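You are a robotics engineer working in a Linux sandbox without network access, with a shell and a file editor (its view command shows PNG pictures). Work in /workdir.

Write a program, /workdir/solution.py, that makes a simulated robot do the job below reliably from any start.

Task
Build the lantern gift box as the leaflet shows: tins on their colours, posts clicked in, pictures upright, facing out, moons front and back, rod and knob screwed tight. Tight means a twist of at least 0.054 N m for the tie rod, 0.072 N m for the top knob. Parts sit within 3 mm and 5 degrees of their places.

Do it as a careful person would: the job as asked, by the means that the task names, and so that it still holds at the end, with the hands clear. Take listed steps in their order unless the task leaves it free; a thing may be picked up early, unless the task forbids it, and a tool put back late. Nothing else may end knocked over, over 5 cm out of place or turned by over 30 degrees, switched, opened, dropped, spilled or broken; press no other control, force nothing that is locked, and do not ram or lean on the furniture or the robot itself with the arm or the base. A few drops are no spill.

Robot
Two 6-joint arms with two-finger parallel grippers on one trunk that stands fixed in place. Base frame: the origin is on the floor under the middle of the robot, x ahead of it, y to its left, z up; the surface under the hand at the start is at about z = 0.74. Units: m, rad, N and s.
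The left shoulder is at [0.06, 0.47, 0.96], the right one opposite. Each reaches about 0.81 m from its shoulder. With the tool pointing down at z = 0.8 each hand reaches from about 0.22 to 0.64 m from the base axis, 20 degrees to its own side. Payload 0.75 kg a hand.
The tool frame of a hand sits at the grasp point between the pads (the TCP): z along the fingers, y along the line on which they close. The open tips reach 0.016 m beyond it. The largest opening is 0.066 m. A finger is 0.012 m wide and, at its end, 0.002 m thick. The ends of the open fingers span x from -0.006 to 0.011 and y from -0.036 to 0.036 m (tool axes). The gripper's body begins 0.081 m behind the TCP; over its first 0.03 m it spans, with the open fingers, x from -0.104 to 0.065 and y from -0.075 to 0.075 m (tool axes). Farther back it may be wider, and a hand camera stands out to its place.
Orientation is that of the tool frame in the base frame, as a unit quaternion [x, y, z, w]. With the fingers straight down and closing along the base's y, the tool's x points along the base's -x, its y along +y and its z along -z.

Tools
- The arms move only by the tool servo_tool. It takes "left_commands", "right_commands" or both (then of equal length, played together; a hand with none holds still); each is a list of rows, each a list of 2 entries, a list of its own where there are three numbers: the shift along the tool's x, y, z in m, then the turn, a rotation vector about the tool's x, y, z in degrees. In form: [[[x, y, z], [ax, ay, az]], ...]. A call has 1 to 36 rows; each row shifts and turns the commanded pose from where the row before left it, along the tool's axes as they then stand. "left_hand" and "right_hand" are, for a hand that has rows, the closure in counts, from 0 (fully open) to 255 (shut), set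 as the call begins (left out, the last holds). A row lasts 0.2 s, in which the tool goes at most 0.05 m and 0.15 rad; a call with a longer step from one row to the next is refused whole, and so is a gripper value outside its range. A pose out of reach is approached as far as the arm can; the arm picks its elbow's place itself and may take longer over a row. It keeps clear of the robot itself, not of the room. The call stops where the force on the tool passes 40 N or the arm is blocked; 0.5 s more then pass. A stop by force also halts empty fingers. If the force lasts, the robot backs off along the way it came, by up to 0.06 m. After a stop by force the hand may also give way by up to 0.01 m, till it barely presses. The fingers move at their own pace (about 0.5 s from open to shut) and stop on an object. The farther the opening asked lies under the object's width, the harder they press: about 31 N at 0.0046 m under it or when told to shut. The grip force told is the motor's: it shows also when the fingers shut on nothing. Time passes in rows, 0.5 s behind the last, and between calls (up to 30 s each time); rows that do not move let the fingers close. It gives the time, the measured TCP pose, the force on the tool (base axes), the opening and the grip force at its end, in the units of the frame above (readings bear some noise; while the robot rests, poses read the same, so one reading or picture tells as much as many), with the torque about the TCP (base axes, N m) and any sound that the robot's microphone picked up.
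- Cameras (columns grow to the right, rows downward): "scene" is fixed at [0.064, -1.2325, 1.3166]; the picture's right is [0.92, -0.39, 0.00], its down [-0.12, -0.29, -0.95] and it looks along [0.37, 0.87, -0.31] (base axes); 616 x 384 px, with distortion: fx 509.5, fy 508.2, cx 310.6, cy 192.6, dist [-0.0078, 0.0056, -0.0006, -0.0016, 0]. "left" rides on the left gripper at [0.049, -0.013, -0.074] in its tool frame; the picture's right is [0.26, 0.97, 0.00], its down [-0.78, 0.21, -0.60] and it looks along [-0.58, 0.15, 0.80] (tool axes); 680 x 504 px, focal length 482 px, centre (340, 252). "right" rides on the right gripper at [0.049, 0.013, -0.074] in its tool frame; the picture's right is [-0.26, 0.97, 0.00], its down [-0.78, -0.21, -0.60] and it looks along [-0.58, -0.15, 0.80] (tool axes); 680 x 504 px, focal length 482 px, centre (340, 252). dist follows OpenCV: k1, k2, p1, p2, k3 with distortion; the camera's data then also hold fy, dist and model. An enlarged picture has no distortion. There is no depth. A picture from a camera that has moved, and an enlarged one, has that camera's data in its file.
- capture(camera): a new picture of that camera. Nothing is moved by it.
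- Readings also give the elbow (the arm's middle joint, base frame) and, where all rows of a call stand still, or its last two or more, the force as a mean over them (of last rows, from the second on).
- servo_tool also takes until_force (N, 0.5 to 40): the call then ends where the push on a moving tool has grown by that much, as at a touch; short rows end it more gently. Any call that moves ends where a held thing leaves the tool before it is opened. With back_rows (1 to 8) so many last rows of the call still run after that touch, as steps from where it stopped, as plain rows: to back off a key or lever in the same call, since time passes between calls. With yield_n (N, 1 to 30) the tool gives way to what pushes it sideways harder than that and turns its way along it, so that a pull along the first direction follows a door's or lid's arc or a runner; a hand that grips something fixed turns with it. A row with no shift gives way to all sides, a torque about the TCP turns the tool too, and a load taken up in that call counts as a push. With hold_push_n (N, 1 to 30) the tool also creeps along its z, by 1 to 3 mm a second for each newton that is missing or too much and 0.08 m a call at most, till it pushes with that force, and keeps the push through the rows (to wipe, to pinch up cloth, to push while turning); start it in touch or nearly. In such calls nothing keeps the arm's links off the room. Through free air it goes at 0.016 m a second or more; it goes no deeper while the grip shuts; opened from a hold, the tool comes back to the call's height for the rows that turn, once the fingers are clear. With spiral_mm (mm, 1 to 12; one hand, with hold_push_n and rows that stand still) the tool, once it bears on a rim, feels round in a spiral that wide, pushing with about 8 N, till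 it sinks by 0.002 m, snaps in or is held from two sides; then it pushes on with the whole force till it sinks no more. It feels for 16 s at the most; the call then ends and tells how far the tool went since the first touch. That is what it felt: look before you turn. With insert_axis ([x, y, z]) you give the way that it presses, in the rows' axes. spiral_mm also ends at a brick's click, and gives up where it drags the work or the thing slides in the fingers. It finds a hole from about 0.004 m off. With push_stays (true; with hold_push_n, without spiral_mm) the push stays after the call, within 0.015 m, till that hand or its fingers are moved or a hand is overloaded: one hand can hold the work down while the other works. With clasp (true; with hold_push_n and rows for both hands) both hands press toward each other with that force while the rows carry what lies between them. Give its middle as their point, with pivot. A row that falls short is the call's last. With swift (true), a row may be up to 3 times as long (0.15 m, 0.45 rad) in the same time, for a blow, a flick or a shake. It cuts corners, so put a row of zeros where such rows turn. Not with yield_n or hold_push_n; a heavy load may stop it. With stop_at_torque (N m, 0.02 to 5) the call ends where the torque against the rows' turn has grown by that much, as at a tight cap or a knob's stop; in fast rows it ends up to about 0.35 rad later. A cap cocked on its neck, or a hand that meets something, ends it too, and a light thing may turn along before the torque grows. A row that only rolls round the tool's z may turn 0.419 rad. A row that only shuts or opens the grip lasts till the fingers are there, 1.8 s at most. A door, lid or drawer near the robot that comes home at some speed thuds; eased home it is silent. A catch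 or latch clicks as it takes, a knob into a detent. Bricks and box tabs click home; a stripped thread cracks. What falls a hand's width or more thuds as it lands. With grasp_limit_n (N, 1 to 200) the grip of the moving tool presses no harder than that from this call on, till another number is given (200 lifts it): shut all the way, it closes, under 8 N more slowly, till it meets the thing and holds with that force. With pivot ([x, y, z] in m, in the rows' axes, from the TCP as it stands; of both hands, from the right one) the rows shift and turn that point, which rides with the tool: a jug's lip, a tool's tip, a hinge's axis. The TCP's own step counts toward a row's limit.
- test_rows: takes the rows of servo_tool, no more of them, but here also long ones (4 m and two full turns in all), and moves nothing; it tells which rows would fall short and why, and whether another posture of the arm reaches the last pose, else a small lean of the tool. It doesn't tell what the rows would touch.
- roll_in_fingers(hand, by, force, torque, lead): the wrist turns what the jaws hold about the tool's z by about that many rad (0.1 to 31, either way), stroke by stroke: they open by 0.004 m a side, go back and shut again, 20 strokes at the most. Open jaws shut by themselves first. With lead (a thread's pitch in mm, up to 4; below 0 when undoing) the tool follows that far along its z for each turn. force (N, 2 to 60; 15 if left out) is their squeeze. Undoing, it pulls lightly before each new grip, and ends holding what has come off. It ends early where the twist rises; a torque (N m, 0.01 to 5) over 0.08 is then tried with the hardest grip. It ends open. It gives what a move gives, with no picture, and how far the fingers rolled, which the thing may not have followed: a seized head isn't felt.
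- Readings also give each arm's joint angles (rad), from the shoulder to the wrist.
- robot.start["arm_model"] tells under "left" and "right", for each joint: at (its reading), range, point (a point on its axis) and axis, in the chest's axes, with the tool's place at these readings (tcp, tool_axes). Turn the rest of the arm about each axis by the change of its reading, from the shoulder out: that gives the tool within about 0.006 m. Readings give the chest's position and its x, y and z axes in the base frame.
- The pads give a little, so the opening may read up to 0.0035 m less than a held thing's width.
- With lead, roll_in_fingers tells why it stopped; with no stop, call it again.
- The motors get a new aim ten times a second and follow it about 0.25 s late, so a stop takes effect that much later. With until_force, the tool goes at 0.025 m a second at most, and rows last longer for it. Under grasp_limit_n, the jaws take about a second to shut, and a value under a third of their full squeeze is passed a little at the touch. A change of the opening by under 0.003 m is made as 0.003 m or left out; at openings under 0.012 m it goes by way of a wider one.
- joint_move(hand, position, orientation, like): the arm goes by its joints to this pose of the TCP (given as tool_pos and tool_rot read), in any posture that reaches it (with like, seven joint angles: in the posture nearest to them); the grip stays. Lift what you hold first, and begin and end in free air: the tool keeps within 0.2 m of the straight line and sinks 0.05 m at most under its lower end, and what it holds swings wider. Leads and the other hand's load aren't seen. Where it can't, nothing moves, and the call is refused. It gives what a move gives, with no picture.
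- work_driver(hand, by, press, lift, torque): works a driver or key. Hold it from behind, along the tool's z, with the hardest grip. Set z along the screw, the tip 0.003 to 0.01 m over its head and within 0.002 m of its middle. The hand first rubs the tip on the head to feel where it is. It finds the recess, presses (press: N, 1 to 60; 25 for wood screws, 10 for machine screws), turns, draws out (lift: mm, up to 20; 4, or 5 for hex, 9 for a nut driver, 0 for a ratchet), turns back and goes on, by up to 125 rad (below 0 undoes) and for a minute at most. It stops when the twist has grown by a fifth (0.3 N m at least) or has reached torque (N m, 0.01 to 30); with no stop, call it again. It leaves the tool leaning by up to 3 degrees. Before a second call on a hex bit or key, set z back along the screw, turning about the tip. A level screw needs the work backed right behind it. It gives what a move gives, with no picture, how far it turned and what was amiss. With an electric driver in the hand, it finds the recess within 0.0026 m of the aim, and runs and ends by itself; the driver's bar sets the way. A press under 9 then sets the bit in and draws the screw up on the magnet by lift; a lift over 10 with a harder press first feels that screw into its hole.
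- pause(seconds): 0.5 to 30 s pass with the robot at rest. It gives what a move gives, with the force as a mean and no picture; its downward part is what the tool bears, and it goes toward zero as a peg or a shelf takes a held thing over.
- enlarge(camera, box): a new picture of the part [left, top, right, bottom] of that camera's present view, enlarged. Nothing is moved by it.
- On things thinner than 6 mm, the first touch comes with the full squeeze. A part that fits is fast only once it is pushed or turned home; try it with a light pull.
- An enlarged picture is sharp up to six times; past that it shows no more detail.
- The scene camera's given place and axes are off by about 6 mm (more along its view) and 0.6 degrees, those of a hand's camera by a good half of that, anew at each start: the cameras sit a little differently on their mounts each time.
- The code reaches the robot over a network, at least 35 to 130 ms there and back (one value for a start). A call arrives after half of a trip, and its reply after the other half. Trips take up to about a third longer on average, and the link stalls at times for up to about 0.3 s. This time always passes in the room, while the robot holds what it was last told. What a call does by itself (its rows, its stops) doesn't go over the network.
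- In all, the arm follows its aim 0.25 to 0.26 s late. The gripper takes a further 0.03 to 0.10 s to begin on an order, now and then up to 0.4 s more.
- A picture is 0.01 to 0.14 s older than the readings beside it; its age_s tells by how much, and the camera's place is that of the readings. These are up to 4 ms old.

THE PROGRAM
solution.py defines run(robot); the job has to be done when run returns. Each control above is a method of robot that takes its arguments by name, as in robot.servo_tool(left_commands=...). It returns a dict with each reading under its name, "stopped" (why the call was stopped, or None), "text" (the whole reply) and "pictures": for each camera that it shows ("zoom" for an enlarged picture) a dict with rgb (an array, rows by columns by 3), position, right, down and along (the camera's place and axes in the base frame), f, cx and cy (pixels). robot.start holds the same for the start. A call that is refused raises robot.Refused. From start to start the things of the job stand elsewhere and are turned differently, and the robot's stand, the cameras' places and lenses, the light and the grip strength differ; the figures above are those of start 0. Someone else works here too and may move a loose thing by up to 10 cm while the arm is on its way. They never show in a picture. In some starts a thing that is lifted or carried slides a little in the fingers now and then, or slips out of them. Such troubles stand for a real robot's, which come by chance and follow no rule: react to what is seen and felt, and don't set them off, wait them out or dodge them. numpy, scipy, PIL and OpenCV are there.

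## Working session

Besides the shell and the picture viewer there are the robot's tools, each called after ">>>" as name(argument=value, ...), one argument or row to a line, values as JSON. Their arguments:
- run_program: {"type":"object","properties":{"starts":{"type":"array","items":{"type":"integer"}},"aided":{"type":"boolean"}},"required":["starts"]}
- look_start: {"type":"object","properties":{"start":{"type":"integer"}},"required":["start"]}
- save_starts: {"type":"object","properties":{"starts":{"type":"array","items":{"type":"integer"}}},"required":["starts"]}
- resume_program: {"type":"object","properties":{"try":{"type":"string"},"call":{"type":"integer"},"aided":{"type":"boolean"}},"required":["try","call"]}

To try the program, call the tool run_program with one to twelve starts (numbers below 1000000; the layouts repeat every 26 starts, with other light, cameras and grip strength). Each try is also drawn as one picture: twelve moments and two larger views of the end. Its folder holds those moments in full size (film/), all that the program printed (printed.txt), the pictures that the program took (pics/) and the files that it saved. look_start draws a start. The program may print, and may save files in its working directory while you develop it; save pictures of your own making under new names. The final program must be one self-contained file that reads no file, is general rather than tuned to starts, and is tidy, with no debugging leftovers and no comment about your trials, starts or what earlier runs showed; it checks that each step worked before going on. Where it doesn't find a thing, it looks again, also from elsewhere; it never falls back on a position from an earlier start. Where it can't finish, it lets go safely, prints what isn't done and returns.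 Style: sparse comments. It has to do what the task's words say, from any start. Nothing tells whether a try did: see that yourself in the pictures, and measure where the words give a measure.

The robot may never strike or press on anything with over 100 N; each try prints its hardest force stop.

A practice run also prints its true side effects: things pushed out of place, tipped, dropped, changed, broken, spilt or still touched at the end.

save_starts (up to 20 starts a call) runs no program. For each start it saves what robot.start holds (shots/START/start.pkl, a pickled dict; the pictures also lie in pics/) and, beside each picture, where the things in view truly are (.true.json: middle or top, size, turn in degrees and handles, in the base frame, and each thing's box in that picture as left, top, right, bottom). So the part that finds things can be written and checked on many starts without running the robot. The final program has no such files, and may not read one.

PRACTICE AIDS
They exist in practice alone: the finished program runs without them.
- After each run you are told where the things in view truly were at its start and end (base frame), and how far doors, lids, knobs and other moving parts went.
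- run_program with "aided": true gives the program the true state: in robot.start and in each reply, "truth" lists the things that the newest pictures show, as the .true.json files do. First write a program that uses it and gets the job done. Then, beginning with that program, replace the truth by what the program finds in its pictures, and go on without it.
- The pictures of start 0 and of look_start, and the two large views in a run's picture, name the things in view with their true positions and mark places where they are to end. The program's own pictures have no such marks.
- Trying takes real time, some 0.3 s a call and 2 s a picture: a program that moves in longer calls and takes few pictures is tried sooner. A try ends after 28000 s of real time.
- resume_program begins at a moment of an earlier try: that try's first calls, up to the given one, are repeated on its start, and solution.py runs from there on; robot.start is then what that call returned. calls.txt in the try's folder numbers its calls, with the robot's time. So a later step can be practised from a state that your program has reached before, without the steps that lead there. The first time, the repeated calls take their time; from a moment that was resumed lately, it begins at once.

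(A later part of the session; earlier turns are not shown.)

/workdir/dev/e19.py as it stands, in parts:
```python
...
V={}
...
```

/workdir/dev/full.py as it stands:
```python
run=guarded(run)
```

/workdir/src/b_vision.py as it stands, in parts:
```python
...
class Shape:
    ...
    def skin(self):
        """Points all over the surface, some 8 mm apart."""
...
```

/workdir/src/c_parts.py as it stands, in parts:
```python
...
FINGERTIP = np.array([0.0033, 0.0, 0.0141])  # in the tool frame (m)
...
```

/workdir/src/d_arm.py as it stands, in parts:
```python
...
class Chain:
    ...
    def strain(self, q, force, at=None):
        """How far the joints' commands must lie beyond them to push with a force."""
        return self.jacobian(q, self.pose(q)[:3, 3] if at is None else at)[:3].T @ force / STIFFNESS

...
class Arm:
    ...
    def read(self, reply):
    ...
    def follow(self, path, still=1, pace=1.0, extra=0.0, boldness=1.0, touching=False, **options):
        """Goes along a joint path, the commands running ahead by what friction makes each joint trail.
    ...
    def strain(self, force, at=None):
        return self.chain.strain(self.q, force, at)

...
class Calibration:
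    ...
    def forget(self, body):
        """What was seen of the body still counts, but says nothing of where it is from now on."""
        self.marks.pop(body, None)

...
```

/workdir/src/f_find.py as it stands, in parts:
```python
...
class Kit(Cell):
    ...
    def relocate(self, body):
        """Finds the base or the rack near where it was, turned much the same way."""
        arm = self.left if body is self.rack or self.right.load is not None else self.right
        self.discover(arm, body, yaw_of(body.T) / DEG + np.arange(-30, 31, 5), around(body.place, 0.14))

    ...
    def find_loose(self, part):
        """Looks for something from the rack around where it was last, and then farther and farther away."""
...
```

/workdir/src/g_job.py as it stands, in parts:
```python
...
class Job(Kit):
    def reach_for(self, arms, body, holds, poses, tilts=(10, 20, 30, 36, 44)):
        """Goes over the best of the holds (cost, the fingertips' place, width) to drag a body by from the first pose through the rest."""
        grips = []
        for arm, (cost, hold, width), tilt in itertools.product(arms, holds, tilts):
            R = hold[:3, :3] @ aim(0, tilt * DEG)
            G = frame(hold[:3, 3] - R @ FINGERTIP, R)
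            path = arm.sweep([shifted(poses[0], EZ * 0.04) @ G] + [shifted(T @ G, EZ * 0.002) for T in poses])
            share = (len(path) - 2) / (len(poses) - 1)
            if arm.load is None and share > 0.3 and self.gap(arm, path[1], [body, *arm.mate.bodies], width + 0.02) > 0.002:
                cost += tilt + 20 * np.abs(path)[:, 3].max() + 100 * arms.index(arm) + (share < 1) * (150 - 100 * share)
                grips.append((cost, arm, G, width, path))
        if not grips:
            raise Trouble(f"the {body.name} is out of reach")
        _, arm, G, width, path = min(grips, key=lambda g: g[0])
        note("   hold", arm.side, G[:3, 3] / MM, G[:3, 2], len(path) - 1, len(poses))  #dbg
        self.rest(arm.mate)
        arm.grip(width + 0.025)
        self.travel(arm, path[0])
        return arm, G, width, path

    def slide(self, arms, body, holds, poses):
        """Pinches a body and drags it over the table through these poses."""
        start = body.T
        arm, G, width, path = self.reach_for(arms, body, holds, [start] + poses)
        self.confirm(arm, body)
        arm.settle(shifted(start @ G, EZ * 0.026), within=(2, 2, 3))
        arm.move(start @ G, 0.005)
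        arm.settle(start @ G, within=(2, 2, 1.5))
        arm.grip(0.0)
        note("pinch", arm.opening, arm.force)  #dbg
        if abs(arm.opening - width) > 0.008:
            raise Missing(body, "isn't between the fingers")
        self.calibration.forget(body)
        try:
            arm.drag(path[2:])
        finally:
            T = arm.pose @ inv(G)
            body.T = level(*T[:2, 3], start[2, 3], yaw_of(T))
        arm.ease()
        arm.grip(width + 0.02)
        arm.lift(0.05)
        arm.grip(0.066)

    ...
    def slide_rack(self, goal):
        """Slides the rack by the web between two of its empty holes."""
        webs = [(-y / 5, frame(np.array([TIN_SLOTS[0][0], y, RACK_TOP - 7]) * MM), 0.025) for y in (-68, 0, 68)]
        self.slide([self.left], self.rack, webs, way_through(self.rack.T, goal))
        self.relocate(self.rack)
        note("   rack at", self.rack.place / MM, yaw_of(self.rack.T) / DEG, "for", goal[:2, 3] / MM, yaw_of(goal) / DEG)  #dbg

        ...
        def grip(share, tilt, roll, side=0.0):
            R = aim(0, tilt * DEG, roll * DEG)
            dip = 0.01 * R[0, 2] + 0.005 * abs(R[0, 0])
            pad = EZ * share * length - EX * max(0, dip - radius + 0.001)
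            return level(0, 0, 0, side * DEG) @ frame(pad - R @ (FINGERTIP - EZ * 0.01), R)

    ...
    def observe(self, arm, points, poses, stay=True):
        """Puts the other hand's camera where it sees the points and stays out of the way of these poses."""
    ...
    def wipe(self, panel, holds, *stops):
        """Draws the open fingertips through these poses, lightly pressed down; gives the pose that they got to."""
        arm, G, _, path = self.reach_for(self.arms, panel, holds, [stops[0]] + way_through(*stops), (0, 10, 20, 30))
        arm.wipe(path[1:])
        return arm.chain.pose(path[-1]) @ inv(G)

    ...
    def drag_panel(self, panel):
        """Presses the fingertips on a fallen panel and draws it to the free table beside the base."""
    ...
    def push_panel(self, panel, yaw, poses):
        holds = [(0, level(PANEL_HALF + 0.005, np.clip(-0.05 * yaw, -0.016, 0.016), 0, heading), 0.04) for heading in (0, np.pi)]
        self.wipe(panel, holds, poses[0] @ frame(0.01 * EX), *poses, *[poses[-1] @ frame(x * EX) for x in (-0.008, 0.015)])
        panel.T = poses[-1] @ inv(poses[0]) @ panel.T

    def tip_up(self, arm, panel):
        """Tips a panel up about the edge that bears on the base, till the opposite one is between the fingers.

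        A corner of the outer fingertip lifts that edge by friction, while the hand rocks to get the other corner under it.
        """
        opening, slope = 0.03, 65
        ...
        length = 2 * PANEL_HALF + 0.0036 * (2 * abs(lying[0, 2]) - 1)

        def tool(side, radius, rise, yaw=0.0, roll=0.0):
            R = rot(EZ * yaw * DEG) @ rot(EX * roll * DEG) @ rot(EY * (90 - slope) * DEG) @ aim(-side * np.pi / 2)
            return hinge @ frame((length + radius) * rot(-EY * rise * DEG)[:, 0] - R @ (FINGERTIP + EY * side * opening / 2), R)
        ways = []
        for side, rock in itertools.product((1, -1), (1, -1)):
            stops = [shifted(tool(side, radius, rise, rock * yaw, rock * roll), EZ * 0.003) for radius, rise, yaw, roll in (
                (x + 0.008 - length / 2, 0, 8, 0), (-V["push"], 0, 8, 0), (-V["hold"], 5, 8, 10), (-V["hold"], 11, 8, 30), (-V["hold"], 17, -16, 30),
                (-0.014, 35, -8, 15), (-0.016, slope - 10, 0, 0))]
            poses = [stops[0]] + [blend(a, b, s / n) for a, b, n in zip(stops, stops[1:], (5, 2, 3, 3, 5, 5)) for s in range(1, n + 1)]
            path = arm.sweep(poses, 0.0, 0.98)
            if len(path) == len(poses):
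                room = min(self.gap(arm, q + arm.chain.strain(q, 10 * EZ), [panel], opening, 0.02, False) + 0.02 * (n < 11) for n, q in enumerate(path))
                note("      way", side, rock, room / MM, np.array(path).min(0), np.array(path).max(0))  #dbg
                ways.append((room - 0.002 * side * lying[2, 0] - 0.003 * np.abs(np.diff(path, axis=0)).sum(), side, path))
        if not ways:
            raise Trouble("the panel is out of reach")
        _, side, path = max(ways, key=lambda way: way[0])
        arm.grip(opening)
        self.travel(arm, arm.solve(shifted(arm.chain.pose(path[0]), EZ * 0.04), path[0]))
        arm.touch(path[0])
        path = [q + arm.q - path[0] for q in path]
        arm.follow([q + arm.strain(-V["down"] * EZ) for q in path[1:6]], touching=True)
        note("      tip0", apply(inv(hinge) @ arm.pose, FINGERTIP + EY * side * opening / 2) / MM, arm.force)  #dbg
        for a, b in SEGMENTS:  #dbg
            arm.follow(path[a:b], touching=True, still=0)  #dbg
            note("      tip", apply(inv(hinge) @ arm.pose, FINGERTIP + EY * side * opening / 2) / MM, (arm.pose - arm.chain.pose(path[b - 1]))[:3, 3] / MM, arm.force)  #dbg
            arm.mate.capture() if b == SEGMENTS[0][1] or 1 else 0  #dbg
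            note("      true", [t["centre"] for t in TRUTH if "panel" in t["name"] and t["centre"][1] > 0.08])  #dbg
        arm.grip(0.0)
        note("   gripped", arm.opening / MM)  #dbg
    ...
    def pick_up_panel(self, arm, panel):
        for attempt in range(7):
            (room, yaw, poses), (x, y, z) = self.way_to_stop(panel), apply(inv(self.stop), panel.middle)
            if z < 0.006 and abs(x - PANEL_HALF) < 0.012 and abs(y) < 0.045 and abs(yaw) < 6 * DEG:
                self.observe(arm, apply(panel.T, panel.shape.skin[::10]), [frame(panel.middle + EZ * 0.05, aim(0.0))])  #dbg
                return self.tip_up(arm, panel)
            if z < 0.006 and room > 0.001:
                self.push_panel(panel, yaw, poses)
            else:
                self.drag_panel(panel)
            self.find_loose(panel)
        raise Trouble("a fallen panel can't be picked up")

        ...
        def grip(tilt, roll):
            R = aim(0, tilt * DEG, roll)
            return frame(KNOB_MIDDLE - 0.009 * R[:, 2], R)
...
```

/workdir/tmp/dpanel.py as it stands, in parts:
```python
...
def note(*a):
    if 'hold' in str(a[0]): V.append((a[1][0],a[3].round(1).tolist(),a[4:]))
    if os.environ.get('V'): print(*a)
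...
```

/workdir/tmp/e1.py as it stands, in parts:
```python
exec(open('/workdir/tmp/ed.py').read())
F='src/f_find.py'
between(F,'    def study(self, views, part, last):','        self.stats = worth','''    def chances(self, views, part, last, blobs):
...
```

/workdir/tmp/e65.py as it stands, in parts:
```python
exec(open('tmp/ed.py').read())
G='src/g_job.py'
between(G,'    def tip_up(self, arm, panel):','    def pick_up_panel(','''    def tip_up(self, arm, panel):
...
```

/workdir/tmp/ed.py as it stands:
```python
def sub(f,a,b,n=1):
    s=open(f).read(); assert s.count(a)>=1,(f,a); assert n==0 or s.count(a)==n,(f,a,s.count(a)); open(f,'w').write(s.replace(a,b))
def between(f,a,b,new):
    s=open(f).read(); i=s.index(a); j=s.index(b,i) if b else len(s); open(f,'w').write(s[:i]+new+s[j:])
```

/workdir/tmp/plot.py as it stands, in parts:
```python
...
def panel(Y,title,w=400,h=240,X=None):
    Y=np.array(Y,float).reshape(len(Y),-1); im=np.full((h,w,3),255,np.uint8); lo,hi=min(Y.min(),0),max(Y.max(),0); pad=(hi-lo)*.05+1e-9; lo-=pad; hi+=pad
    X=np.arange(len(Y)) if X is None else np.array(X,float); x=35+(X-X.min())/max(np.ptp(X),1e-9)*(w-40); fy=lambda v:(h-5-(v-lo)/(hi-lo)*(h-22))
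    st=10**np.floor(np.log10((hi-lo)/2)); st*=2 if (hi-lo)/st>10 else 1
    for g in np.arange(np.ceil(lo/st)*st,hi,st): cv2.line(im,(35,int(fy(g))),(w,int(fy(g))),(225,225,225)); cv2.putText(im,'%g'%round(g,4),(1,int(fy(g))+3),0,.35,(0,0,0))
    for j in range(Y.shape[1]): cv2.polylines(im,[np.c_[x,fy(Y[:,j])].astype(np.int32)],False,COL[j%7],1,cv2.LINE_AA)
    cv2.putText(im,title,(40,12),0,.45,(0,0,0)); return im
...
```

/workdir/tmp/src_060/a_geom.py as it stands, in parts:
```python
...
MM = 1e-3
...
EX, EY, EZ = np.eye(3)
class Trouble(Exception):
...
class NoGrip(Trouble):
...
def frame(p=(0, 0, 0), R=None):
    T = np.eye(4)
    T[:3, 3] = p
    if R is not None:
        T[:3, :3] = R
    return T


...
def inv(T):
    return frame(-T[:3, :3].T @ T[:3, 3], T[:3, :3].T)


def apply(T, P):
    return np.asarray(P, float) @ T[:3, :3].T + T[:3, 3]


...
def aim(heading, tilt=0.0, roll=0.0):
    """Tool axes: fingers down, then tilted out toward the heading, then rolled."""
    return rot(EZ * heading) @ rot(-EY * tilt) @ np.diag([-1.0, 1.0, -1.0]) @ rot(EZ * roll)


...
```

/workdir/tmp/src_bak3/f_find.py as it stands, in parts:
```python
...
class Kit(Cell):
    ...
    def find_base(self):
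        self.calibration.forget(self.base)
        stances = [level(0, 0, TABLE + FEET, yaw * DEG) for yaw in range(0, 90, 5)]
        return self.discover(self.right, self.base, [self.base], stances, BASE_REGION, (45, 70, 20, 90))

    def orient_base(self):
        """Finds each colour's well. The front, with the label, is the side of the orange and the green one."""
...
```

```bash
cd /workdir && grep -n "class .*Trouble\|class Trouble" -A3 src/*.py | head -40 && python - <<'E'
exec(open('tmp/ed.py').read())
p='src/g_job.py'
sub(p,'''                (x + 0.008 - length / 2, 0, 8, 0), (-V["push"], 0, 8, 0), (-V["hold"], 5, 8, 10), (-V["hold"], 11, 8, 30), (-V["hold"], 17, -16, 30),
                (-0.014, 35, -8, 15), (-0.016, slope - 10, 0, 0))]''','''                (x + 0.009 - length / 2, 0, 8, 0), (-0.011, 0, 8, 0), (-0.013, 5, 8, 10), (-0.013, 11, 8, 30), (-0.013, 17, -16, 30),
                (-0.013, 35, -8, 15), (-0.014, slope - 10, 0, 0))]''',1)
between(p,'''        arm.follow([q + arm.strain(-V["down"]''','''        arm.grip(0.0)
        note("   gripped", arm.opening / MM)  #dbg
        if arm.opening < 0.4 * panel.width''','''        self.calibration.forget(self.base)
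        arm.follow([q + arm.strain(-2.5 * EZ) for q in path[1:6]], touching=True)
        note("      tip0", apply(inv(hinge) @ arm.pose, FINGERTIP + EY * side * opening / 2) / MM, arm.force)  #dbg
        arm.follow(path[6:], touching=True, pace=0.5)
''')
sub(p,'''                self.observe(arm, apply(panel.T, panel.shape.skin[::10]), [frame(panel.middle + EZ * 0.05, aim(0.0))])  #dbg
''','',1)
sub(p,'''            if z < 0.006 and room > 0.001:
                self.push_panel(panel, yaw, poses)
            else:
                self.drag_panel(panel)
            self.find_loose(panel)
''','''            if not (z < 0.006 and room > 0.001 and self.push_panel(panel, yaw, poses)):
                self.drag_panel(panel)
            self.find_loose(panel)
''',1)
sub(p,'''        self.wipe(panel, holds, poses[0] @ frame(0.01 * EX), *poses, *[poses[-1] @ frame(x * EX) for x in (-0.008, 0.015)])
        panel.T = poses[-1] @ inv(poses[0]) @ panel.T
''','''        try:
            self.wipe(panel, holds, poses[0] @ frame(0.01 * EX), *poses, *[poses[-1] @ frame(x * EX) for x in (-0.008, 0.015)])
        except NoGrip:
            return False
        panel.T = poses[-1] @ inv(poses[0]) @ panel.T
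        self.relocate(self.base)
        return True
''',1)
sub(p,'''            raise Trouble(f"the {body.name} is out of reach")''','''            raise NoGrip(f"the {body.name} is out of reach")''',1)
sub('src/f_find.py','''            self.relocate(self.rack)
            self.find_loose(part)''','''            self.relocate(self.base)
            self.relocate(self.rack)
            self.find_loose(part)''',1)
E
sed -n '/def tip_up/,/def right_panel/p' src/g_job.py; cat tmp/ed.py
```

```text
src/a_geom.py:15:class Trouble(Exception):
src/a_geom.py-16-    pass
src/a_geom.py-17-
src/a_geom.py-18-
src/a_geom.py:19:class NoView(Trouble):
src/a_geom.py-20-    pass
src/a_geom.py-21-
src/a_geom.py-22-
src/a_geom.py:23:class NoGrip(Trouble):
src/a_geom.py-24-    pass
src/a_geom.py-25-
src/a_geom.py-26-
src/a_geom.py:27:class Missing(Trouble):
src/a_geom.py-28-    def __init__(self, body, what="isn't where it was"):
src/a_geom.py-29-        super().__init__(f"the {body.name} {what}")
src/a_geom.py-30-        self.body = body
    def tip_up(self, arm, panel):
        """Tips a panel up about the edge that bears on the base, till the opposite one is between the fingers.

        A corner of the outer fingertip lifts that edge by friction, while the hand rocks to get the other corner under it.
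        """
        opening, slope = 0.03, 65
        x, y, _ = apply(inv(self.stop), panel.middle)
        hinge = self.stop @ frame(EY * y)
        lying = np.rint(hinge[:3, :3].T @ panel.T[:3, :3])
        length = 2 * PANEL_HALF + 0.0036 * (2 * abs(lying[0, 2]) - 1)

        def tool(side, radius, rise, yaw=0.0, roll=0.0):
            R = rot(EZ * yaw * DEG) @ rot(EX * roll * DEG) @ rot(EY * (90 - slope) * DEG) @ aim(-side * np.pi / 2)
            return hinge @ frame((length + radius) * rot(-EY * rise * DEG)[:, 0] - R @ (FINGERTIP + EY * side * opening / 2), R)
        ways = []
        for side, rock in itertools.product((1, -1), (1, -1)):
            stops = [shifted(tool(side, radius, rise, rock * yaw, rock * roll), EZ * 0.003) for radius, rise, yaw, roll in (
                (x + 0.009 - length / 2, 0, 8, 0), (-0.011, 0, 8, 0), (-0.013, 5, 8, 10), (-0.013, 11, 8, 30), (-0.013, 17, -16, 30),
                (-0.013, 35, -8, 15), (-0.014, slope - 10, 0, 0))]
            poses = [stops[0]] + [blend(a, b, s / n) for a, b, n in zip(stops, stops[1:], (5, 2, 3, 3, 5, 5)) for s in range(1, n + 1)]
            path = arm.sweep(poses, 0.0, 0.98)
            if len(path) == len(poses):
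                room = min(self.gap(arm, q + arm.chain.strain(q, 10 * EZ), [panel], opening, 0.02, False) + 0.02 * (n < 11) for n, q in enumerate(path))
                note("      way", side, rock, room / MM, np.array(path).min(0), np.array(path).max(0))  #dbg
                ways.append((room - 0.002 * side * lying[2, 0] - 0.003 * np.abs(np.diff(path, axis=0)).sum(), side, path))
        if not ways:
            raise Trouble("the panel is out of reach")
        _, side, path = max(ways, key=lambda way: way[0])
        arm.grip(opening)
        self.travel(arm, arm.solve(shifted(arm.chain.pose(path[0]), EZ * 0.04), path[0]))
        arm.touch(path[0])
        path = [q + arm.q - path[0] for q in path]
        self.calibration.forget(self.base)
        arm.follow([q + arm.strain(-2.5 * EZ) for q in path[1:6]], touching=True)
        note("      tip0", apply(inv(hinge) @ arm.pose, FINGERTIP + EY * side * opening / 2) / MM, arm.force)  #dbg
        arm.follow(path[6:], touching=True, pace=0.5)
        arm.grip(0.0)
        note("   gripped", arm.opening / MM)  #dbg
        if arm.opening < 0.4 * panel.width:
            raise Missing(panel, "isn't between the fingers")
        panel.origin = hinge @ frame(0.0015 * EX, rot(-EY * slope * DEG)) @ frame(EX * length / 2, lying) @ frame(-panel.shape.core)
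        G = inv(panel.origin) @ tool(side, -0.014, slope) @ frame(EY * side * opening / 2)
        panel.parent, panel.T, arm.load = arm.hand, self.shut_on(arm, panel.origin, G), panel
        arm.move(shifted(arm.pose, 0.02 * (hinge[:3, 0] + EZ)), 0.005)

    def pick_up_panel(self, arm, panel):
        for attempt in range(7):
            (room, yaw, poses), (x, y, z) = self.way_to_stop(panel), apply(inv(self.stop), panel.middle)
            if z < 0.006 and abs(x - PANEL_HALF) < 0.012 and abs(y) < 0.045 and abs(yaw) < 6 * DEG:
                return self.tip_up(arm, panel)
            if not (z < 0.006 and room > 0.001 and self.push_panel(panel, yaw, poses)):
                self.drag_panel(panel)
            self.find_loose(panel)
        raise Trouble("a fallen panel can't be picked up")

    def right_panel(self, arm, panel, side):
def sub(f,a,b,n=1):
    s=open(f).read(); assert s.count(a)>=1,(f,a); assert n==0 or s.count(a)==n,(f,a,s.count(a)); open(f,'w').write(s.replace(a,b))
def between(f,a,b,new):
    s=open(f).read(); i=s.index(a); j=s.index(b,i) if b else len(s); open(f,'w').write(s[:i]+new+s[j:])
```

```bash
cd /workdir && cat dev/e16.py && python build.py dev/aided.py dev/full.py && timeout 500 python dev/dry.py 3 6 2>&1 | tail -5; python build.py dev/aided.py dev/res.py dev/drop.py dev/e16.py && python -c "import ast;ast.parse(open('solution.py').read());print('ok')"; cp -r src tmp/src_066
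```

```text
@guarded
def run(robot):
    dropping(Lantern(robot),range(4,13),0.6,13)
3 done 21 792 50
6 done 21 818 41
ok
```

>>> run_program(
  starts=[100,101,102,103,104,105,106,107,108,109,110,111],
  aided=true,
)

```text
start 100: the program ran to its end; ended at 1575 s after 759 calls; force stops 0; side effects: none; picture: runs/066_start100/film.png
truly, at the start (base frame, m): lantern base middle [0.572, -0.053, 0.76], turned -93.0 degrees; tea tin middle [0.472, 0.164, 0.799], turned -90.0 degrees; tea tin middle [0.473, 0.3, 0.799], turned -90.0 degrees; tea tin middle [0.471, 0.096, 0.799], turned -90.0 degrees; tea tin middle [0.472, 0.232, 0.799], turned -90.0 degrees; moon panel middle [0.628, 0.265, 0.815], turned -90.0 degrees; blossom panel middle [0.627, 0.129, 0.815], turned -90.0 degrees; moon panel middle [0.69, 0.265, 0.815], turned -90.0 degrees; blossom panel middle [0.69, 0.129, 0.815], turned -90.0 degrees; large roof middle [0.622, -0.364, 0.775], turned -12.0 degrees; small roof middle [0.431, -0.3, 0.766], turned -97.0 degrees; corner post middle [0.548, 0.25, 0.825], turned -90.0 degrees; corner post middle [0.547, 0.198, 0.825], turned -90.0 degrees; corner post middle [0.547, 0.146, 0.825], turned -90.0 degrees; corner post middle [0.546, 0.094, 0.825], turned -90.0 degrees; tie rod middle [0.548, 0.302, 0.852], turned -90.0 degrees
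truly, at the end (base frame, m): lantern base middle [0.278, 0.003, 0.76], turned -89.0 degrees; tea tin middle [0.249, 0.032, 0.8], turned -88.0 degrees; tea tin middle [0.249, -0.027, 0.8], turned 102.0 degrees; tea tin middle [0.307, -0.024, 0.8], turned 46.0 degrees; tea tin middle [0.306, 0.032, 0.8], turned 78.0 degrees; moon panel middle [0.628, 0.265, 0.815], turned -90.0 degrees; blossom panel middle [0.627, 0.129, 0.815], turned -90.0 degrees; moon panel middle [0.691, 0.265, 0.815], turned -90.0 degrees; blossom panel middle [0.69, 0.129, 0.815], turned -90.0 degrees; large roof middle [0.622, -0.364, 0.775], turned -12.0 degrees; small roof middle [0.431, -0.3, 0.766], turned -97.0 degrees; corner post middle [0.213, -0.064, 0.83], turned 91.0 degrees; corner post middle [0.345, -0.061, 0.83], turned -89.0 degrees; corner post middle [0.211, 0.068, 0.83], turned -89.0 degrees; corner post middle [0.343, 0.071, 0.83], turned 90.0 degrees; tie rod middle [0.278, 0.003, 0.879], turned -74.0 degrees

start 101: the program ran to its end; ended at 1261 s after 616 calls; force stops 0; side effects: none; picture: runs/066_start101/film.png
truly, at the start (base frame, m): lantern base middle [0.627, -0.129, 0.76], turned 173.0 degrees; tea tin middle [0.455, 0.126, 0.799], turned -90.0 degrees; tea tin middle [0.455, 0.262, 0.799], turned -90.0 degrees; tea tin middle [0.455, 0.058, 0.799], turned -90.0 degrees; tea tin middle [0.455, 0.194, 0.799], turned -90.0 degrees; moon panel middle [0.61, 0.228, 0.815], turned -90.0 degrees; blossom panel middle [0.61, 0.092, 0.815], turned -90.0 degrees; moon panel middle [0.673, 0.228, 0.815], turned -90.0 degrees; blossom panel middle [0.673, 0.092, 0.815], turned -90.0 degrees; large roof middle [0.64, -0.345, 0.775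], turned -90.0 degrees; small roof middle [0.47, -0.303, 0.766], turned -90.0 degrees; corner post middle [0.53, 0.212, 0.825], turned -90.0 degrees; corner post middle [0.53, 0.16, 0.825], turned -90.0 degrees; corner post middle [0.53, 0.108, 0.825], turned -90.0 degrees; corner post middle [0.53, 0.056, 0.825], turned -90.0 degrees; tie rod middle [0.53, 0.264, 0.852], turned -90.0 degrees
truly, at the end (base frame, m): lantern base middle [0.28, 0.004, 0.76], turned 179.0 degrees; tea tin middle [0.31, 0.032, 0.8], turned 162.0 degrees; tea tin middle [0.252, 0.033, 0.8], turned -92.0 degrees; tea tin middle [0.251, -0.023, 0.8], turned 103.0 degrees; tea tin middle [0.308, -0.026, 0.8], turned -136.0 degrees; moon panel middle [0.61, 0.228, 0.815], turned -90.0 degrees; blossom panel middle [0.61, 0.092, 0.815], turned -90.0 degrees; moon panel middle [0.674, 0.228, 0.815], turned -90.0 degrees; blossom panel middle [0.674, 0.092, 0.815], turned -90.0 degrees; large roof middle [0.64, -0.345, 0.775], turned -90.0 degrees; small roof middle [0.47, -0.303, 0.766], turned -90.0 degrees; corner post middle [0.213, -0.06, 0.83], turned 89.0 degrees; corner post middle [0.345, -0.063, 0.83], turned -91.0 degrees; corner post middle [0.216, 0.072, 0.83], turned -92.0 degrees; corner post middle [0.348, 0.069, 0.83], turned 178.0 degrees; tie rod middle [0.28, 0.004, 0.879], turned -62.0 degrees

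start 102: the program ran to its end; ended at 1730 s after 842 calls; force stops 2, the hardest at 41 N; side effects: none; picture: runs/066_start102/film.png
truly, at the start (base frame, m): lantern base middle [0.518, -0.015, 0.76], turned -179.0 degrees; tea tin middle [0.457, 0.209, 0.799], turned -84.0 degrees; tea tin middle [0.443, 0.344, 0.799], turned -84.0 degrees; tea tin middle [0.464, 0.142, 0.799], turned -84.0 degrees; tea tin middle [0.45, 0.277, 0.799], turned -84.0 degrees; moon panel middle [0.601, 0.326, 0.815], turned -84.0 degrees; blossom panel middle [0.615, 0.191, 0.815], turned -84.0 degrees; moon panel middle [0.664, 0.333, 0.815], turned -84.0 degrees; blossom panel middle [0.677, 0.197, 0.815], turned -84.0 degrees; large roof middle [0.627, -0.274, 0.775], turned -95.0 degrees; small roof middle [0.438, -0.198, 0.766], turned -141.0 degrees; corner post middle [0.523, 0.302, 0.825], turned -84.0 degrees; corner post middle [0.528, 0.251, 0.825], turned -84.0 degrees; corner post middle [0.534, 0.199, 0.825], turned -84.0 degrees; corner post middle [0.539, 0.147, 0.825], turned -84.0 degrees; tie rod middle [0.518, 0.354, 0.852], turned -84.0 degrees
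truly, at the end (base frame, m): lantern base middle [0.277, 0.0, 0.76], turned 179.0 degrees; tea tin middle [0.307, 0.028, 0.8], turned 23.0 degrees; tea tin middle [0.249, 0.029, 0.8], turned -93.0 degrees; tea tin middle [0.247, -0.029, 0.8], turned 8.0 degrees; tea tin middle [0.306, -0.03, 0.8], turned -56.0 degrees; moon panel middle [0.601, 0.326, 0.815], turned -84.0 degrees; blossom panel middle [0.615, 0.191, 0.815], turned -84.0 degrees; moon panel middle [0.665, 0.333, 0.815], turned -84.0 degrees; blossom panel middle [0.679, 0.197, 0.815], turned -84.0 degrees; large roof middle [0.627, -0.274, 0.775], turned -95.0 degrees; small roof middle [0.438, -0.198, 0.766], turned -141.0 degrees; corner post middle [0.209, -0.064, 0.83], turned 88.0 degrees; corner post middle [0.341, -0.068, 0.83], turned 89.0 degrees; corner post middle [0.213, 0.068, 0.83], turned 179.0 degrees; corner post middle [0.345, 0.064, 0.83], turned -2.0 degrees; tie rod middle [0.277, 0.0, 0.879], turned -77.0 degrees

start 103: the program ran to its end; ended at 1240 s after 584 calls; force stops 0; side effects: none; picture: runs/066_start103/film.png
truly, at the start (base frame, m): lantern base middle [0.621, -0.116, 0.76], turned -13.0 degrees; tea tin middle [0.456, 0.126, 0.799], turned -89.0 degrees; tea tin middle [0.454, 0.262, 0.799], turned -89.0 degrees; tea tin middle [0.456, 0.058, 0.799], turned -89.0 degrees; tea tin middle [0.455, 0.194, 0.799], turned -89.0 degrees; moon panel middle [0.61, 0.23, 0.815], turned -89.0 degrees; blossom panel middle [0.611, 0.094, 0.815], turned -89.0 degrees; moon panel middle [0.672, 0.231, 0.815], turned -89.0 degrees; blossom panel middle [0.674, 0.095, 0.815], turned -89.0 degrees; large roof middle [0.64, -0.345, 0.775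], turned -90.0 degrees; small roof middle [0.43, -0.325, 0.766], turned 100.0 degrees; corner post middle [0.53, 0.213, 0.825], turned -89.0 degrees; corner post middle [0.53, 0.161, 0.825], turned -89.0 degrees; corner post middle [0.531, 0.109, 0.825], turned -89.0 degrees; corner post middle [0.531, 0.057, 0.825], turned -89.0 degrees; tie rod middle [0.529, 0.265, 0.852], turned -89.0 degrees
truly, at the end (base frame, m): lantern base middle [0.285, 0.008, 0.76], turned -1.0 degrees; tea tin middle [0.255, -0.021, 0.8], turned -46.0 degrees; tea tin middle [0.313, -0.023, 0.8], turned -58.0 degrees; tea tin middle [0.315, 0.035, 0.8], turned 99.0 degrees; tea tin middle [0.257, 0.037, 0.8], turned -133.0 degrees; moon panel middle [0.609, 0.23, 0.815], turned -90.0 degrees; blossom panel middle [0.61, 0.094, 0.815], turned -90.0 degrees; moon panel middle [0.673, 0.231, 0.815], turned -90.0 degrees; blossom panel middle [0.674, 0.095, 0.815], turned -90.0 degrees; large roof middle [0.64, -0.345, 0.775], turned -90.0 degrees; small roof middle [0.43, -0.325, 0.766], turned 100.0 degrees; corner post middle [0.217, -0.057, 0.83], turned 88.0 degrees; corner post middle [0.349, -0.06, 0.83], turned -91.0 degrees; corner post middle [0.22, 0.075, 0.83], turned -91.0 degrees; corner post middle [0.352, 0.072, 0.83], turned 178.0 degrees; tie rod middle [0.285, 0.008, 0.879], turned -46.0 degrees

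start 104: the program ran to its end; ended at 1304 s after 652 calls; force stops 0; side effects: none; picture: runs/066_start104/film.png
truly, at the start (base frame, m): lantern base middle [0.548, -0.011, 0.76], turned -102.0 degrees; tea tin middle [0.447, 0.213, 0.799], turned -90.0 degrees; tea tin middle [0.447, 0.349, 0.799], turned -90.0 degrees; tea tin middle [0.447, 0.145, 0.799], turned -90.0 degrees; tea tin middle [0.447, 0.281, 0.799], turned -90.0 degrees; moon panel middle [0.602, 0.316, 0.815], turned -90.0 degrees; blossom panel middle [0.602, 0.18, 0.815], turned -90.0 degrees; moon panel middle [0.665, 0.316, 0.815], turned -90.0 degrees; blossom panel middle [0.665, 0.18, 0.815], turned -90.0 degrees; large roof middle [0.635, -0.305, 0.775], turned -91.0 degrees; small roof middle [0.428, -0.205, 0.766], turned 127.0 degrees; corner post middle [0.522, 0.3, 0.825], turned -90.0 degrees; corner post middle [0.522, 0.248, 0.825], turned -90.0 degrees; corner post middle [0.522, 0.196, 0.825], turned -90.0 degrees; corner post middle [0.522, 0.144, 0.825], turned -90.0 degrees; tie rod middle [0.522, 0.352, 0.852], turned -90.0 degrees
truly, at the end (base frame, m): lantern base middle [0.274, 0.002, 0.76], turned -89.0 degrees; tea tin middle [0.244, 0.03, 0.8], turned -131.0 degrees; tea tin middle [0.246, -0.027, 0.8], turned -124.0 degrees; tea tin middle [0.304, -0.026, 0.8], turned 55.0 degrees; tea tin middle [0.303, 0.032, 0.8], turned -87.0 degrees; moon panel middle [0.602, 0.316, 0.815], turned -90.0 degrees; blossom panel middle [0.602, 0.18, 0.815], turned -90.0 degrees; moon panel middle [0.665, 0.316, 0.815], turned -90.0 degrees; blossom panel middle [0.665, 0.18, 0.815], turned -90.0 degrees; large roof middle [0.635, -0.305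, 0.775], turned -91.0 degrees; small roof middle [0.428, -0.205, 0.766], turned 127.0 degrees; corner post middle [0.209, -0.065, 0.83], turned 91.0 degrees; corner post middle [0.341, -0.063, 0.83], turned -89.0 degrees; corner post middle [0.207, 0.067, 0.83], turned -89.0 degrees; corner post middle [0.339, 0.069, 0.83], turned -89.0 degrees; tie rod middle [0.274, 0.002, 0.879], turned -55.0 degrees

start 105: the program ran to its end; ended at 1256 s after 563 calls; force stops 0; side effects: none; picture: runs/066_start105/film.png
truly, at the start (base frame, m): lantern base middle [0.52, -0.028, 0.76], turned -99.0 degrees; tea tin middle [0.462, 0.219, 0.799], turned -88.0 degrees; tea tin middle [0.457, 0.355, 0.799], turned -88.0 degrees; tea tin middle [0.465, 0.151, 0.799], turned -88.0 degrees; tea tin middle [0.46, 0.287, 0.799], turned -88.0 degrees; moon panel middle [0.613, 0.327, 0.815], turned -88.0 degrees; blossom panel middle [0.619, 0.192, 0.815], turned -88.0 degrees; moon panel middle [0.676, 0.33, 0.815], turned -88.0 degrees; blossom panel middle [0.681, 0.194, 0.815], turned -88.0 degrees; large roof middle [0.624, -0.258, 0.775], turned -91.0 degrees; small roof middle [0.454, -0.204, 0.766], turned -7.0 degrees; corner post middle [0.534, 0.308, 0.825], turned -88.0 degrees; corner post middle [0.536, 0.256, 0.825], turned -88.0 degrees; corner post middle [0.538, 0.204, 0.825], turned -88.0 degrees; corner post middle [0.54, 0.152, 0.825], turned -88.0 degrees; tie rod middle [0.532, 0.36, 0.852], turned -88.0 degrees
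truly, at the end (base frame, m): lantern base middle [0.277, 0.001, 0.76], turned -90.0 degrees; tea tin middle [0.248, 0.03, 0.8], turned -91.0 degrees; tea tin middle [0.248, -0.029, 0.8], turned -91.0 degrees; tea tin middle [0.306, -0.029, 0.8], turned -132.0 degrees; tea tin middle [0.306, 0.029, 0.8], turned -91.0 degrees; moon panel middle [0.613, 0.327, 0.815], turned -88.0 degrees; blossom panel middle [0.619, 0.192, 0.815], turned -88.0 degrees; moon panel middle [0.676, 0.33, 0.815], turned -88.0 degrees; blossom panel middle [0.682, 0.194, 0.815], turned -88.0 degrees; large roof middle [0.624, -0.258, 0.775], turned -91.0 degrees; small roof middle [0.454, -0.204, 0.766], turned -7.0 degrees; corner post middle [0.211, -0.065, 0.83], turned -179.0 degrees; corner post middle [0.343, -0.066, 0.83], turned -90.0 degrees; corner post middle [0.211, 0.067, 0.83], turned -90.0 degrees; corner post middle [0.343, 0.066, 0.83], turned -90.0 degrees; tie rod middle [0.277, 0.001, 0.879], turned -76.0 degrees

start 106: the program ran to its end; ended at 1060 s after 555 calls; force stops 0; side effects: none; picture: runs/066_start106/film.png
truly, at the start (base frame, m): lantern base middle [0.49, -0.017, 0.76], turned 10.0 degrees; tea tin middle [0.465, 0.228, 0.799], turned -85.0 degrees; tea tin middle [0.452, 0.364, 0.799], turned -85.0 degrees; tea tin middle [0.471, 0.161, 0.799], turned -85.0 degrees; tea tin middle [0.458, 0.296, 0.799], turned -85.0 degrees; moon panel middle [0.609, 0.344, 0.815], turned -85.0 degrees; blossom panel middle [0.622, 0.209, 0.815], turned -85.0 degrees; moon panel middle [0.672, 0.35, 0.815], turned -85.0 degrees; blossom panel middle [0.685, 0.215, 0.815], turned -85.0 degrees; large roof middle [0.64, -0.245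, 0.775], turned -90.0 degrees; small roof middle [0.448, -0.253, 0.766], turned 6.0 degrees; corner post middle [0.531, 0.321, 0.825], turned -85.0 degrees; corner post middle [0.536, 0.269, 0.825], turned -85.0 degrees; corner post middle [0.541, 0.217, 0.825], turned -85.0 degrees; corner post middle [0.546, 0.166, 0.825], turned -85.0 degrees; tie rod middle [0.526, 0.373, 0.852], turned -85.0 degrees
truly, at the end (base frame, m): lantern base middle [0.275, 0.002, 0.76], turned -1.0 degrees; tea tin middle [0.245, -0.027, 0.8], turned -90.0 degrees; tea tin middle [0.303, -0.029, 0.8], turned -93.0 degrees; tea tin middle [0.305, 0.03, 0.8], turned 132.0 degrees; tea tin middle [0.247, 0.031, 0.8], turned -122.0 degrees; moon panel middle [0.609, 0.344, 0.815], turned -85.0 degrees; blossom panel middle [0.622, 0.209, 0.815], turned -85.0 degrees; moon panel middle [0.672, 0.35, 0.815], turned -85.0 degrees; blossom panel middle [0.685, 0.215, 0.815], turned -85.0 degrees; large roof middle [0.64, -0.245, 0.775], turned -90.0 degrees; small roof middle [0.448, -0.253, 0.766], turned 6.0 degrees; corner post middle [0.207, -0.062, 0.83], turned 88.0 degrees; corner post middle [0.339, -0.066, 0.83], turned -92.0 degrees; corner post middle [0.21, 0.07, 0.83], turned -92.0 degrees; corner post middle [0.342, 0.066, 0.83], turned -92.0 degrees; tie rod middle [0.275, 0.002, 0.879], turned -77.0 degrees

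start 107: the program ran to its end; ended at 1744 s after 846 calls; force stops 1, the hardest at 40 N; side effects: none; picture: runs/066_start107/film.png
truly, at the start (base frame, m): lantern base middle [0.481, -0.016, 0.76], turned 88.0 degrees; tea tin middle [0.452, 0.211, 0.799], turned -90.0 degrees; tea tin middle [0.453, 0.347, 0.799], turned -90.0 degrees; tea tin middle [0.452, 0.143, 0.799], turned -90.0 degrees; tea tin middle [0.452, 0.279, 0.799], turned -90.0 degrees; moon panel middle [0.608, 0.312, 0.815], turned -90.0 degrees; blossom panel middle [0.607, 0.176, 0.815], turned -90.0 degrees; moon panel middle [0.67, 0.312, 0.815], turned -90.0 degrees; blossom panel middle [0.67, 0.176, 0.815], turned -90.0 degrees; large roof middle [0.63, -0.24, 0.775], turned -89.0 degrees; small roof middle [0.459, -0.203, 0.766], turned -89.0 degrees; corner post middle [0.528, 0.296, 0.825], turned -90.0 degrees; corner post middle [0.527, 0.244, 0.825], turned -90.0 degrees; corner post middle [0.527, 0.192, 0.825], turned -90.0 degrees; corner post middle [0.527, 0.14, 0.825], turned -90.0 degrees; tie rod middle [0.528, 0.348, 0.852], turned -90.0 degrees
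truly, at the end (base frame, m): lantern base middle [0.289, 0.001, 0.76], turned 89.0 degrees; tea tin middle [0.318, -0.029, 0.8], turned 117.0 degrees; tea tin middle [0.318, 0.029, 0.8], turned -93.0 degrees; tea tin middle [0.261, 0.031, 0.8], turned -147.0 degrees; tea tin middle [0.261, -0.028, 0.8], turned -90.0 degrees; moon panel middle [0.608, 0.312, 0.815], turned -90.0 degrees; blossom panel middle [0.607, 0.176, 0.815], turned -90.0 degrees; moon panel middle [0.672, 0.312, 0.815], turned -90.0 degrees; blossom panel middle [0.671, 0.176, 0.815], turned -90.0 degrees; large roof middle [0.63, -0.24, 0.775], turned -89.0 degrees; small roof middle [0.459, -0.203, 0.766], turned -89.0 degrees; corner post middle [0.222, -0.063, 0.83], turned 179.0 degrees; corner post middle [0.354, -0.066, 0.83], turned 88.0 degrees; corner post middle [0.225, 0.069, 0.83], turned -91.0 degrees; corner post middle [0.357, 0.066, 0.83], turned 88.0 degrees; tie rod middle [0.289, 0.001, 0.879], turned -76.0 degrees

start 108: the program ran to its end; ended at 1909 s after 852 calls; force stops 0; side effects: none; picture: runs/066_start108/film.png
truly, at the start (base frame, m): lantern base middle [0.49, -0.005, 0.76], turned -169.0 degrees; tea tin middle [0.445, 0.22, 0.799], turned -87.0 degrees; tea tin middle [0.438, 0.355, 0.799], turned -87.0 degrees; tea tin middle [0.449, 0.152, 0.799], turned -87.0 degrees; tea tin middle [0.442, 0.287, 0.799], turned -87.0 degrees; moon panel middle [0.594, 0.33, 0.815], turned -87.0 degrees; blossom panel middle [0.602, 0.195, 0.815], turned -87.0 degrees; moon panel middle [0.657, 0.334, 0.815], turned -87.0 degrees; blossom panel middle [0.665, 0.198, 0.815], turned -87.0 degrees; large roof middle [0.632, -0.247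, 0.775], turned -91.0 degrees; small roof middle [0.444, -0.188, 0.766], turned -79.0 degrees; corner post middle [0.515, 0.31, 0.825], turned -87.0 degrees; corner post middle [0.518, 0.258, 0.825], turned -87.0 degrees; corner post middle [0.521, 0.206, 0.825], turned -87.0 degrees; corner post middle [0.524, 0.154, 0.825], turned -87.0 degrees; tie rod middle [0.512, 0.362, 0.852], turned -87.0 degrees
truly, at the end (base frame, m): lantern base middle [0.284, 0.0, 0.76], turned 177.0 degrees; tea tin middle [0.314, 0.027, 0.8], turned -131.0 degrees; tea tin middle [0.256, 0.03, 0.8], turned -92.0 degrees; tea tin middle [0.253, -0.028, 0.8], turned 157.0 degrees; tea tin middle [0.311, -0.031, 0.8], turned -151.0 degrees; moon panel middle [0.594, 0.33, 0.815], turned -87.0 degrees; blossom panel middle [0.602, 0.194, 0.815], turned -87.0 degrees; moon panel middle [0.658, 0.334, 0.815], turned -87.0 degrees; blossom panel middle [0.666, 0.198, 0.815], turned -87.0 degrees; large roof middle [0.632, -0.247, 0.775], turned -91.0 degrees; small roof middle [0.444, -0.188, 0.766], turned -79.0 degrees; corner post middle [0.214, -0.063, 0.83], turned -3.0 degrees; corner post middle [0.346, -0.069, 0.83], turned 177.0 degrees; corner post middle [0.221, 0.069, 0.83], turned 88.0 degrees; corner post middle [0.353, 0.062, 0.83], turned -93.0 degrees; tie rod middle [0.284, 0.0, 0.879], turned -78.0 degrees

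start 109: the program ran to its end; ended at 1383 s after 671 calls; force stops 1, the hardest at 63 N; side effects: none; picture: runs/066_start109/film.png
truly, at the start (base frame, m): lantern base middle [0.53, 0.003, 0.76], turned -87.0 degrees; tea tin middle [0.443, 0.215, 0.799], turned -89.0 degrees; tea tin middle [0.441, 0.351, 0.799], turned -89.0 degrees; tea tin middle [0.444, 0.147, 0.799], turned -89.0 degrees; tea tin middle [0.442, 0.283, 0.799], turned -89.0 degrees; moon panel middle [0.597, 0.319, 0.815], turned -89.0 degrees; blossom panel middle [0.599, 0.183, 0.815], turned -89.0 degrees; moon panel middle [0.659, 0.32, 0.815], turned -89.0 degrees; blossom panel middle [0.661, 0.184, 0.815], turned -89.0 degrees; large roof middle [0.629, -0.247, 0.775], turned -89.0 degrees; small roof middle [0.446, -0.189, 0.766], turned 146.0 degrees; corner post middle [0.517, 0.302, 0.825], turned -89.0 degrees; corner post middle [0.518, 0.25, 0.825], turned -89.0 degrees; corner post middle [0.518, 0.198, 0.825], turned -89.0 degrees; corner post middle [0.519, 0.146, 0.825], turned -89.0 degrees; tie rod middle [0.516, 0.354, 0.852], turned -89.0 degrees
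truly, at the end (base frame, m): lantern base middle [0.28, -0.001, 0.76], turned -91.0 degrees; tea tin middle [0.252, 0.028, 0.8], turned -139.0 degrees; tea tin middle [0.25, -0.03, 0.8], turned -92.0 degrees; tea tin middle [0.309, -0.03, 0.8], turned -137.0 degrees; tea tin middle [0.31, 0.028, 0.8], turned -91.0 degrees; moon panel middle [0.596, 0.319, 0.815], turned -89.0 degrees; blossom panel middle [0.598, 0.183, 0.815], turned -89.0 degrees; moon panel middle [0.66, 0.32, 0.815], turned -89.0 degrees; blossom panel middle [0.662, 0.184, 0.815], turned -89.0 degrees; large roof middle [0.629, -0.247, 0.775], turned -89.0 degrees; small roof middle [0.446, -0.189, 0.766], turned 146.0 degrees; corner post middle [0.213, -0.066, 0.83], turned 89.0 degrees; corner post middle [0.345, -0.068, 0.83], turned -1.0 degrees; corner post middle [0.215, 0.066, 0.83], turned -91.0 degrees; corner post middle [0.347, 0.064, 0.83], turned -90.0 degrees; tie rod middle [0.28, -0.001, 0.879], turned -76.0 degrees

start 110: the program ran to its end; ended at 1004 s after 506 calls; force stops 0; side effects: none; picture: runs/066_start110/film.png
truly, at the start (base frame, m): lantern base middle [0.529, -0.109, 0.76], turned -172.0 degrees; tea tin middle [0.462, 0.115, 0.799], turned -87.0 degrees; tea tin middle [0.456, 0.251, 0.799], turned -87.0 degrees; tea tin middle [0.465, 0.048, 0.799], turned -87.0 degrees; tea tin middle [0.459, 0.183, 0.799], turned -87.0 degrees; moon panel middle [0.612, 0.224, 0.815], turned -87.0 degrees; blossom panel middle [0.618, 0.089, 0.815], turned -87.0 degrees; moon panel middle [0.675, 0.227, 0.815], turned -87.0 degrees; blossom panel middle [0.681, 0.091, 0.815], turned -87.0 degrees; large roof middle [0.64, -0.345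, 0.775], turned -90.0 degrees; small roof middle [0.438, -0.314, 0.766], turned 117.0 degrees; corner post middle [0.533, 0.205, 0.825], turned -87.0 degrees; corner post middle [0.535, 0.153, 0.825], turned -87.0 degrees; corner post middle [0.538, 0.101, 0.825], turned -87.0 degrees; corner post middle [0.54, 0.049, 0.825], turned -87.0 degrees; tie rod middle [0.531, 0.257, 0.852], turned -87.0 degrees
truly, at the end (base frame, m): lantern base middle [0.28, 0.0, 0.76], turned 180.0 degrees; tea tin middle [0.308, 0.03, 0.8], turned -45.0 degrees; tea tin middle [0.25, 0.029, 0.8], turned -92.0 degrees; tea tin middle [0.25, -0.029, 0.8], turned -45.0 degrees; tea tin middle [0.309, -0.029, 0.8], turned -134.0 degrees; moon panel middle [0.612, 0.225, 0.815], turned -88.0 degrees; blossom panel middle [0.618, 0.089, 0.815], turned -88.0 degrees; moon panel middle [0.675, 0.227, 0.815], turned -88.0 degrees; blossom panel middle [0.681, 0.091, 0.815], turned -88.0 degrees; large roof middle [0.64, -0.345, 0.775], turned -90.0 degrees; small roof middle [0.438, -0.314, 0.766], turned 117.0 degrees; corner post middle [0.213, -0.065, 0.83], turned 90.0 degrees; corner post middle [0.345, -0.066, 0.83], turned -91.0 degrees; corner post middle [0.214, 0.067, 0.83], turned -91.0 degrees; corner post middle [0.346, 0.066, 0.83], turned -91.0 degrees; tie rod middle [0.28, 0.0, 0.879], turned -60.0 degrees

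start 111: the program ran to its end; ended at 1315 s after 648 calls; force stops 0; side effects: none; picture: runs/066_start111/film.png
truly, at the start (base frame, m): lantern base middle [0.556, -0.121, 0.76], turned -3.0 degrees; tea tin middle [0.451, 0.116, 0.799], turned -87.0 degrees; tea tin middle [0.444, 0.252, 0.799], turned -87.0 degrees; tea tin middle [0.454, 0.048, 0.799], turned -87.0 degrees; tea tin middle [0.447, 0.184, 0.799], turned -87.0 degrees; moon panel middle [0.601, 0.225, 0.815], turned -87.0 degrees; blossom panel middle [0.607, 0.089, 0.815], turned -87.0 degrees; moon panel middle [0.663, 0.228, 0.815], turned -87.0 degrees; blossom panel middle [0.67, 0.092, 0.815], turned -87.0 degrees; large roof middle [0.624, -0.365, 0.775], turned -84.0 degrees; small roof middle [0.451, -0.34, 0.766], turned -84.0 degrees; corner post middle [0.521, 0.205, 0.825], turned -87.0 degrees; corner post middle [0.524, 0.153, 0.825], turned -87.0 degrees; corner post middle [0.526, 0.101, 0.825], turned -87.0 degrees; corner post middle [0.529, 0.049, 0.825], turned -87.0 degrees; tie rod middle [0.519, 0.257, 0.852], turned -87.0 degrees
truly, at the end (base frame, m): lantern base middle [0.282, -0.001, 0.76], turned -1.0 degrees; tea tin middle [0.253, -0.03, 0.8], turned -47.0 degrees; tea tin middle [0.311, -0.031, 0.8], turned 134.0 degrees; tea tin middle [0.312, 0.027, 0.8], turned 133.0 degrees; tea tin middle [0.253, 0.027, 0.8], turned -136.0 degrees; moon panel middle [0.601, 0.225, 0.815], turned -87.0 degrees; blossom panel middle [0.607, 0.089, 0.815], turned -87.0 degrees; moon panel middle [0.664, 0.228, 0.815], turned -87.0 degrees; blossom panel middle [0.67, 0.092, 0.815], turned -87.0 degrees; large roof middle [0.624, -0.365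, 0.775], turned -84.0 degrees; small roof middle [0.451, -0.34, 0.766], turned -84.0 degrees; corner post middle [0.215, -0.066, 0.83], turned 89.0 degrees; corner post middle [0.347, -0.068, 0.83], turned -91.0 degrees; corner post middle [0.217, 0.066, 0.83], turned -90.0 degrees; corner post middle [0.349, 0.064, 0.83], turned 179.0 degrees; tie rod middle [0.282, -0.001, 0.879], turned -60.0 degrees
```

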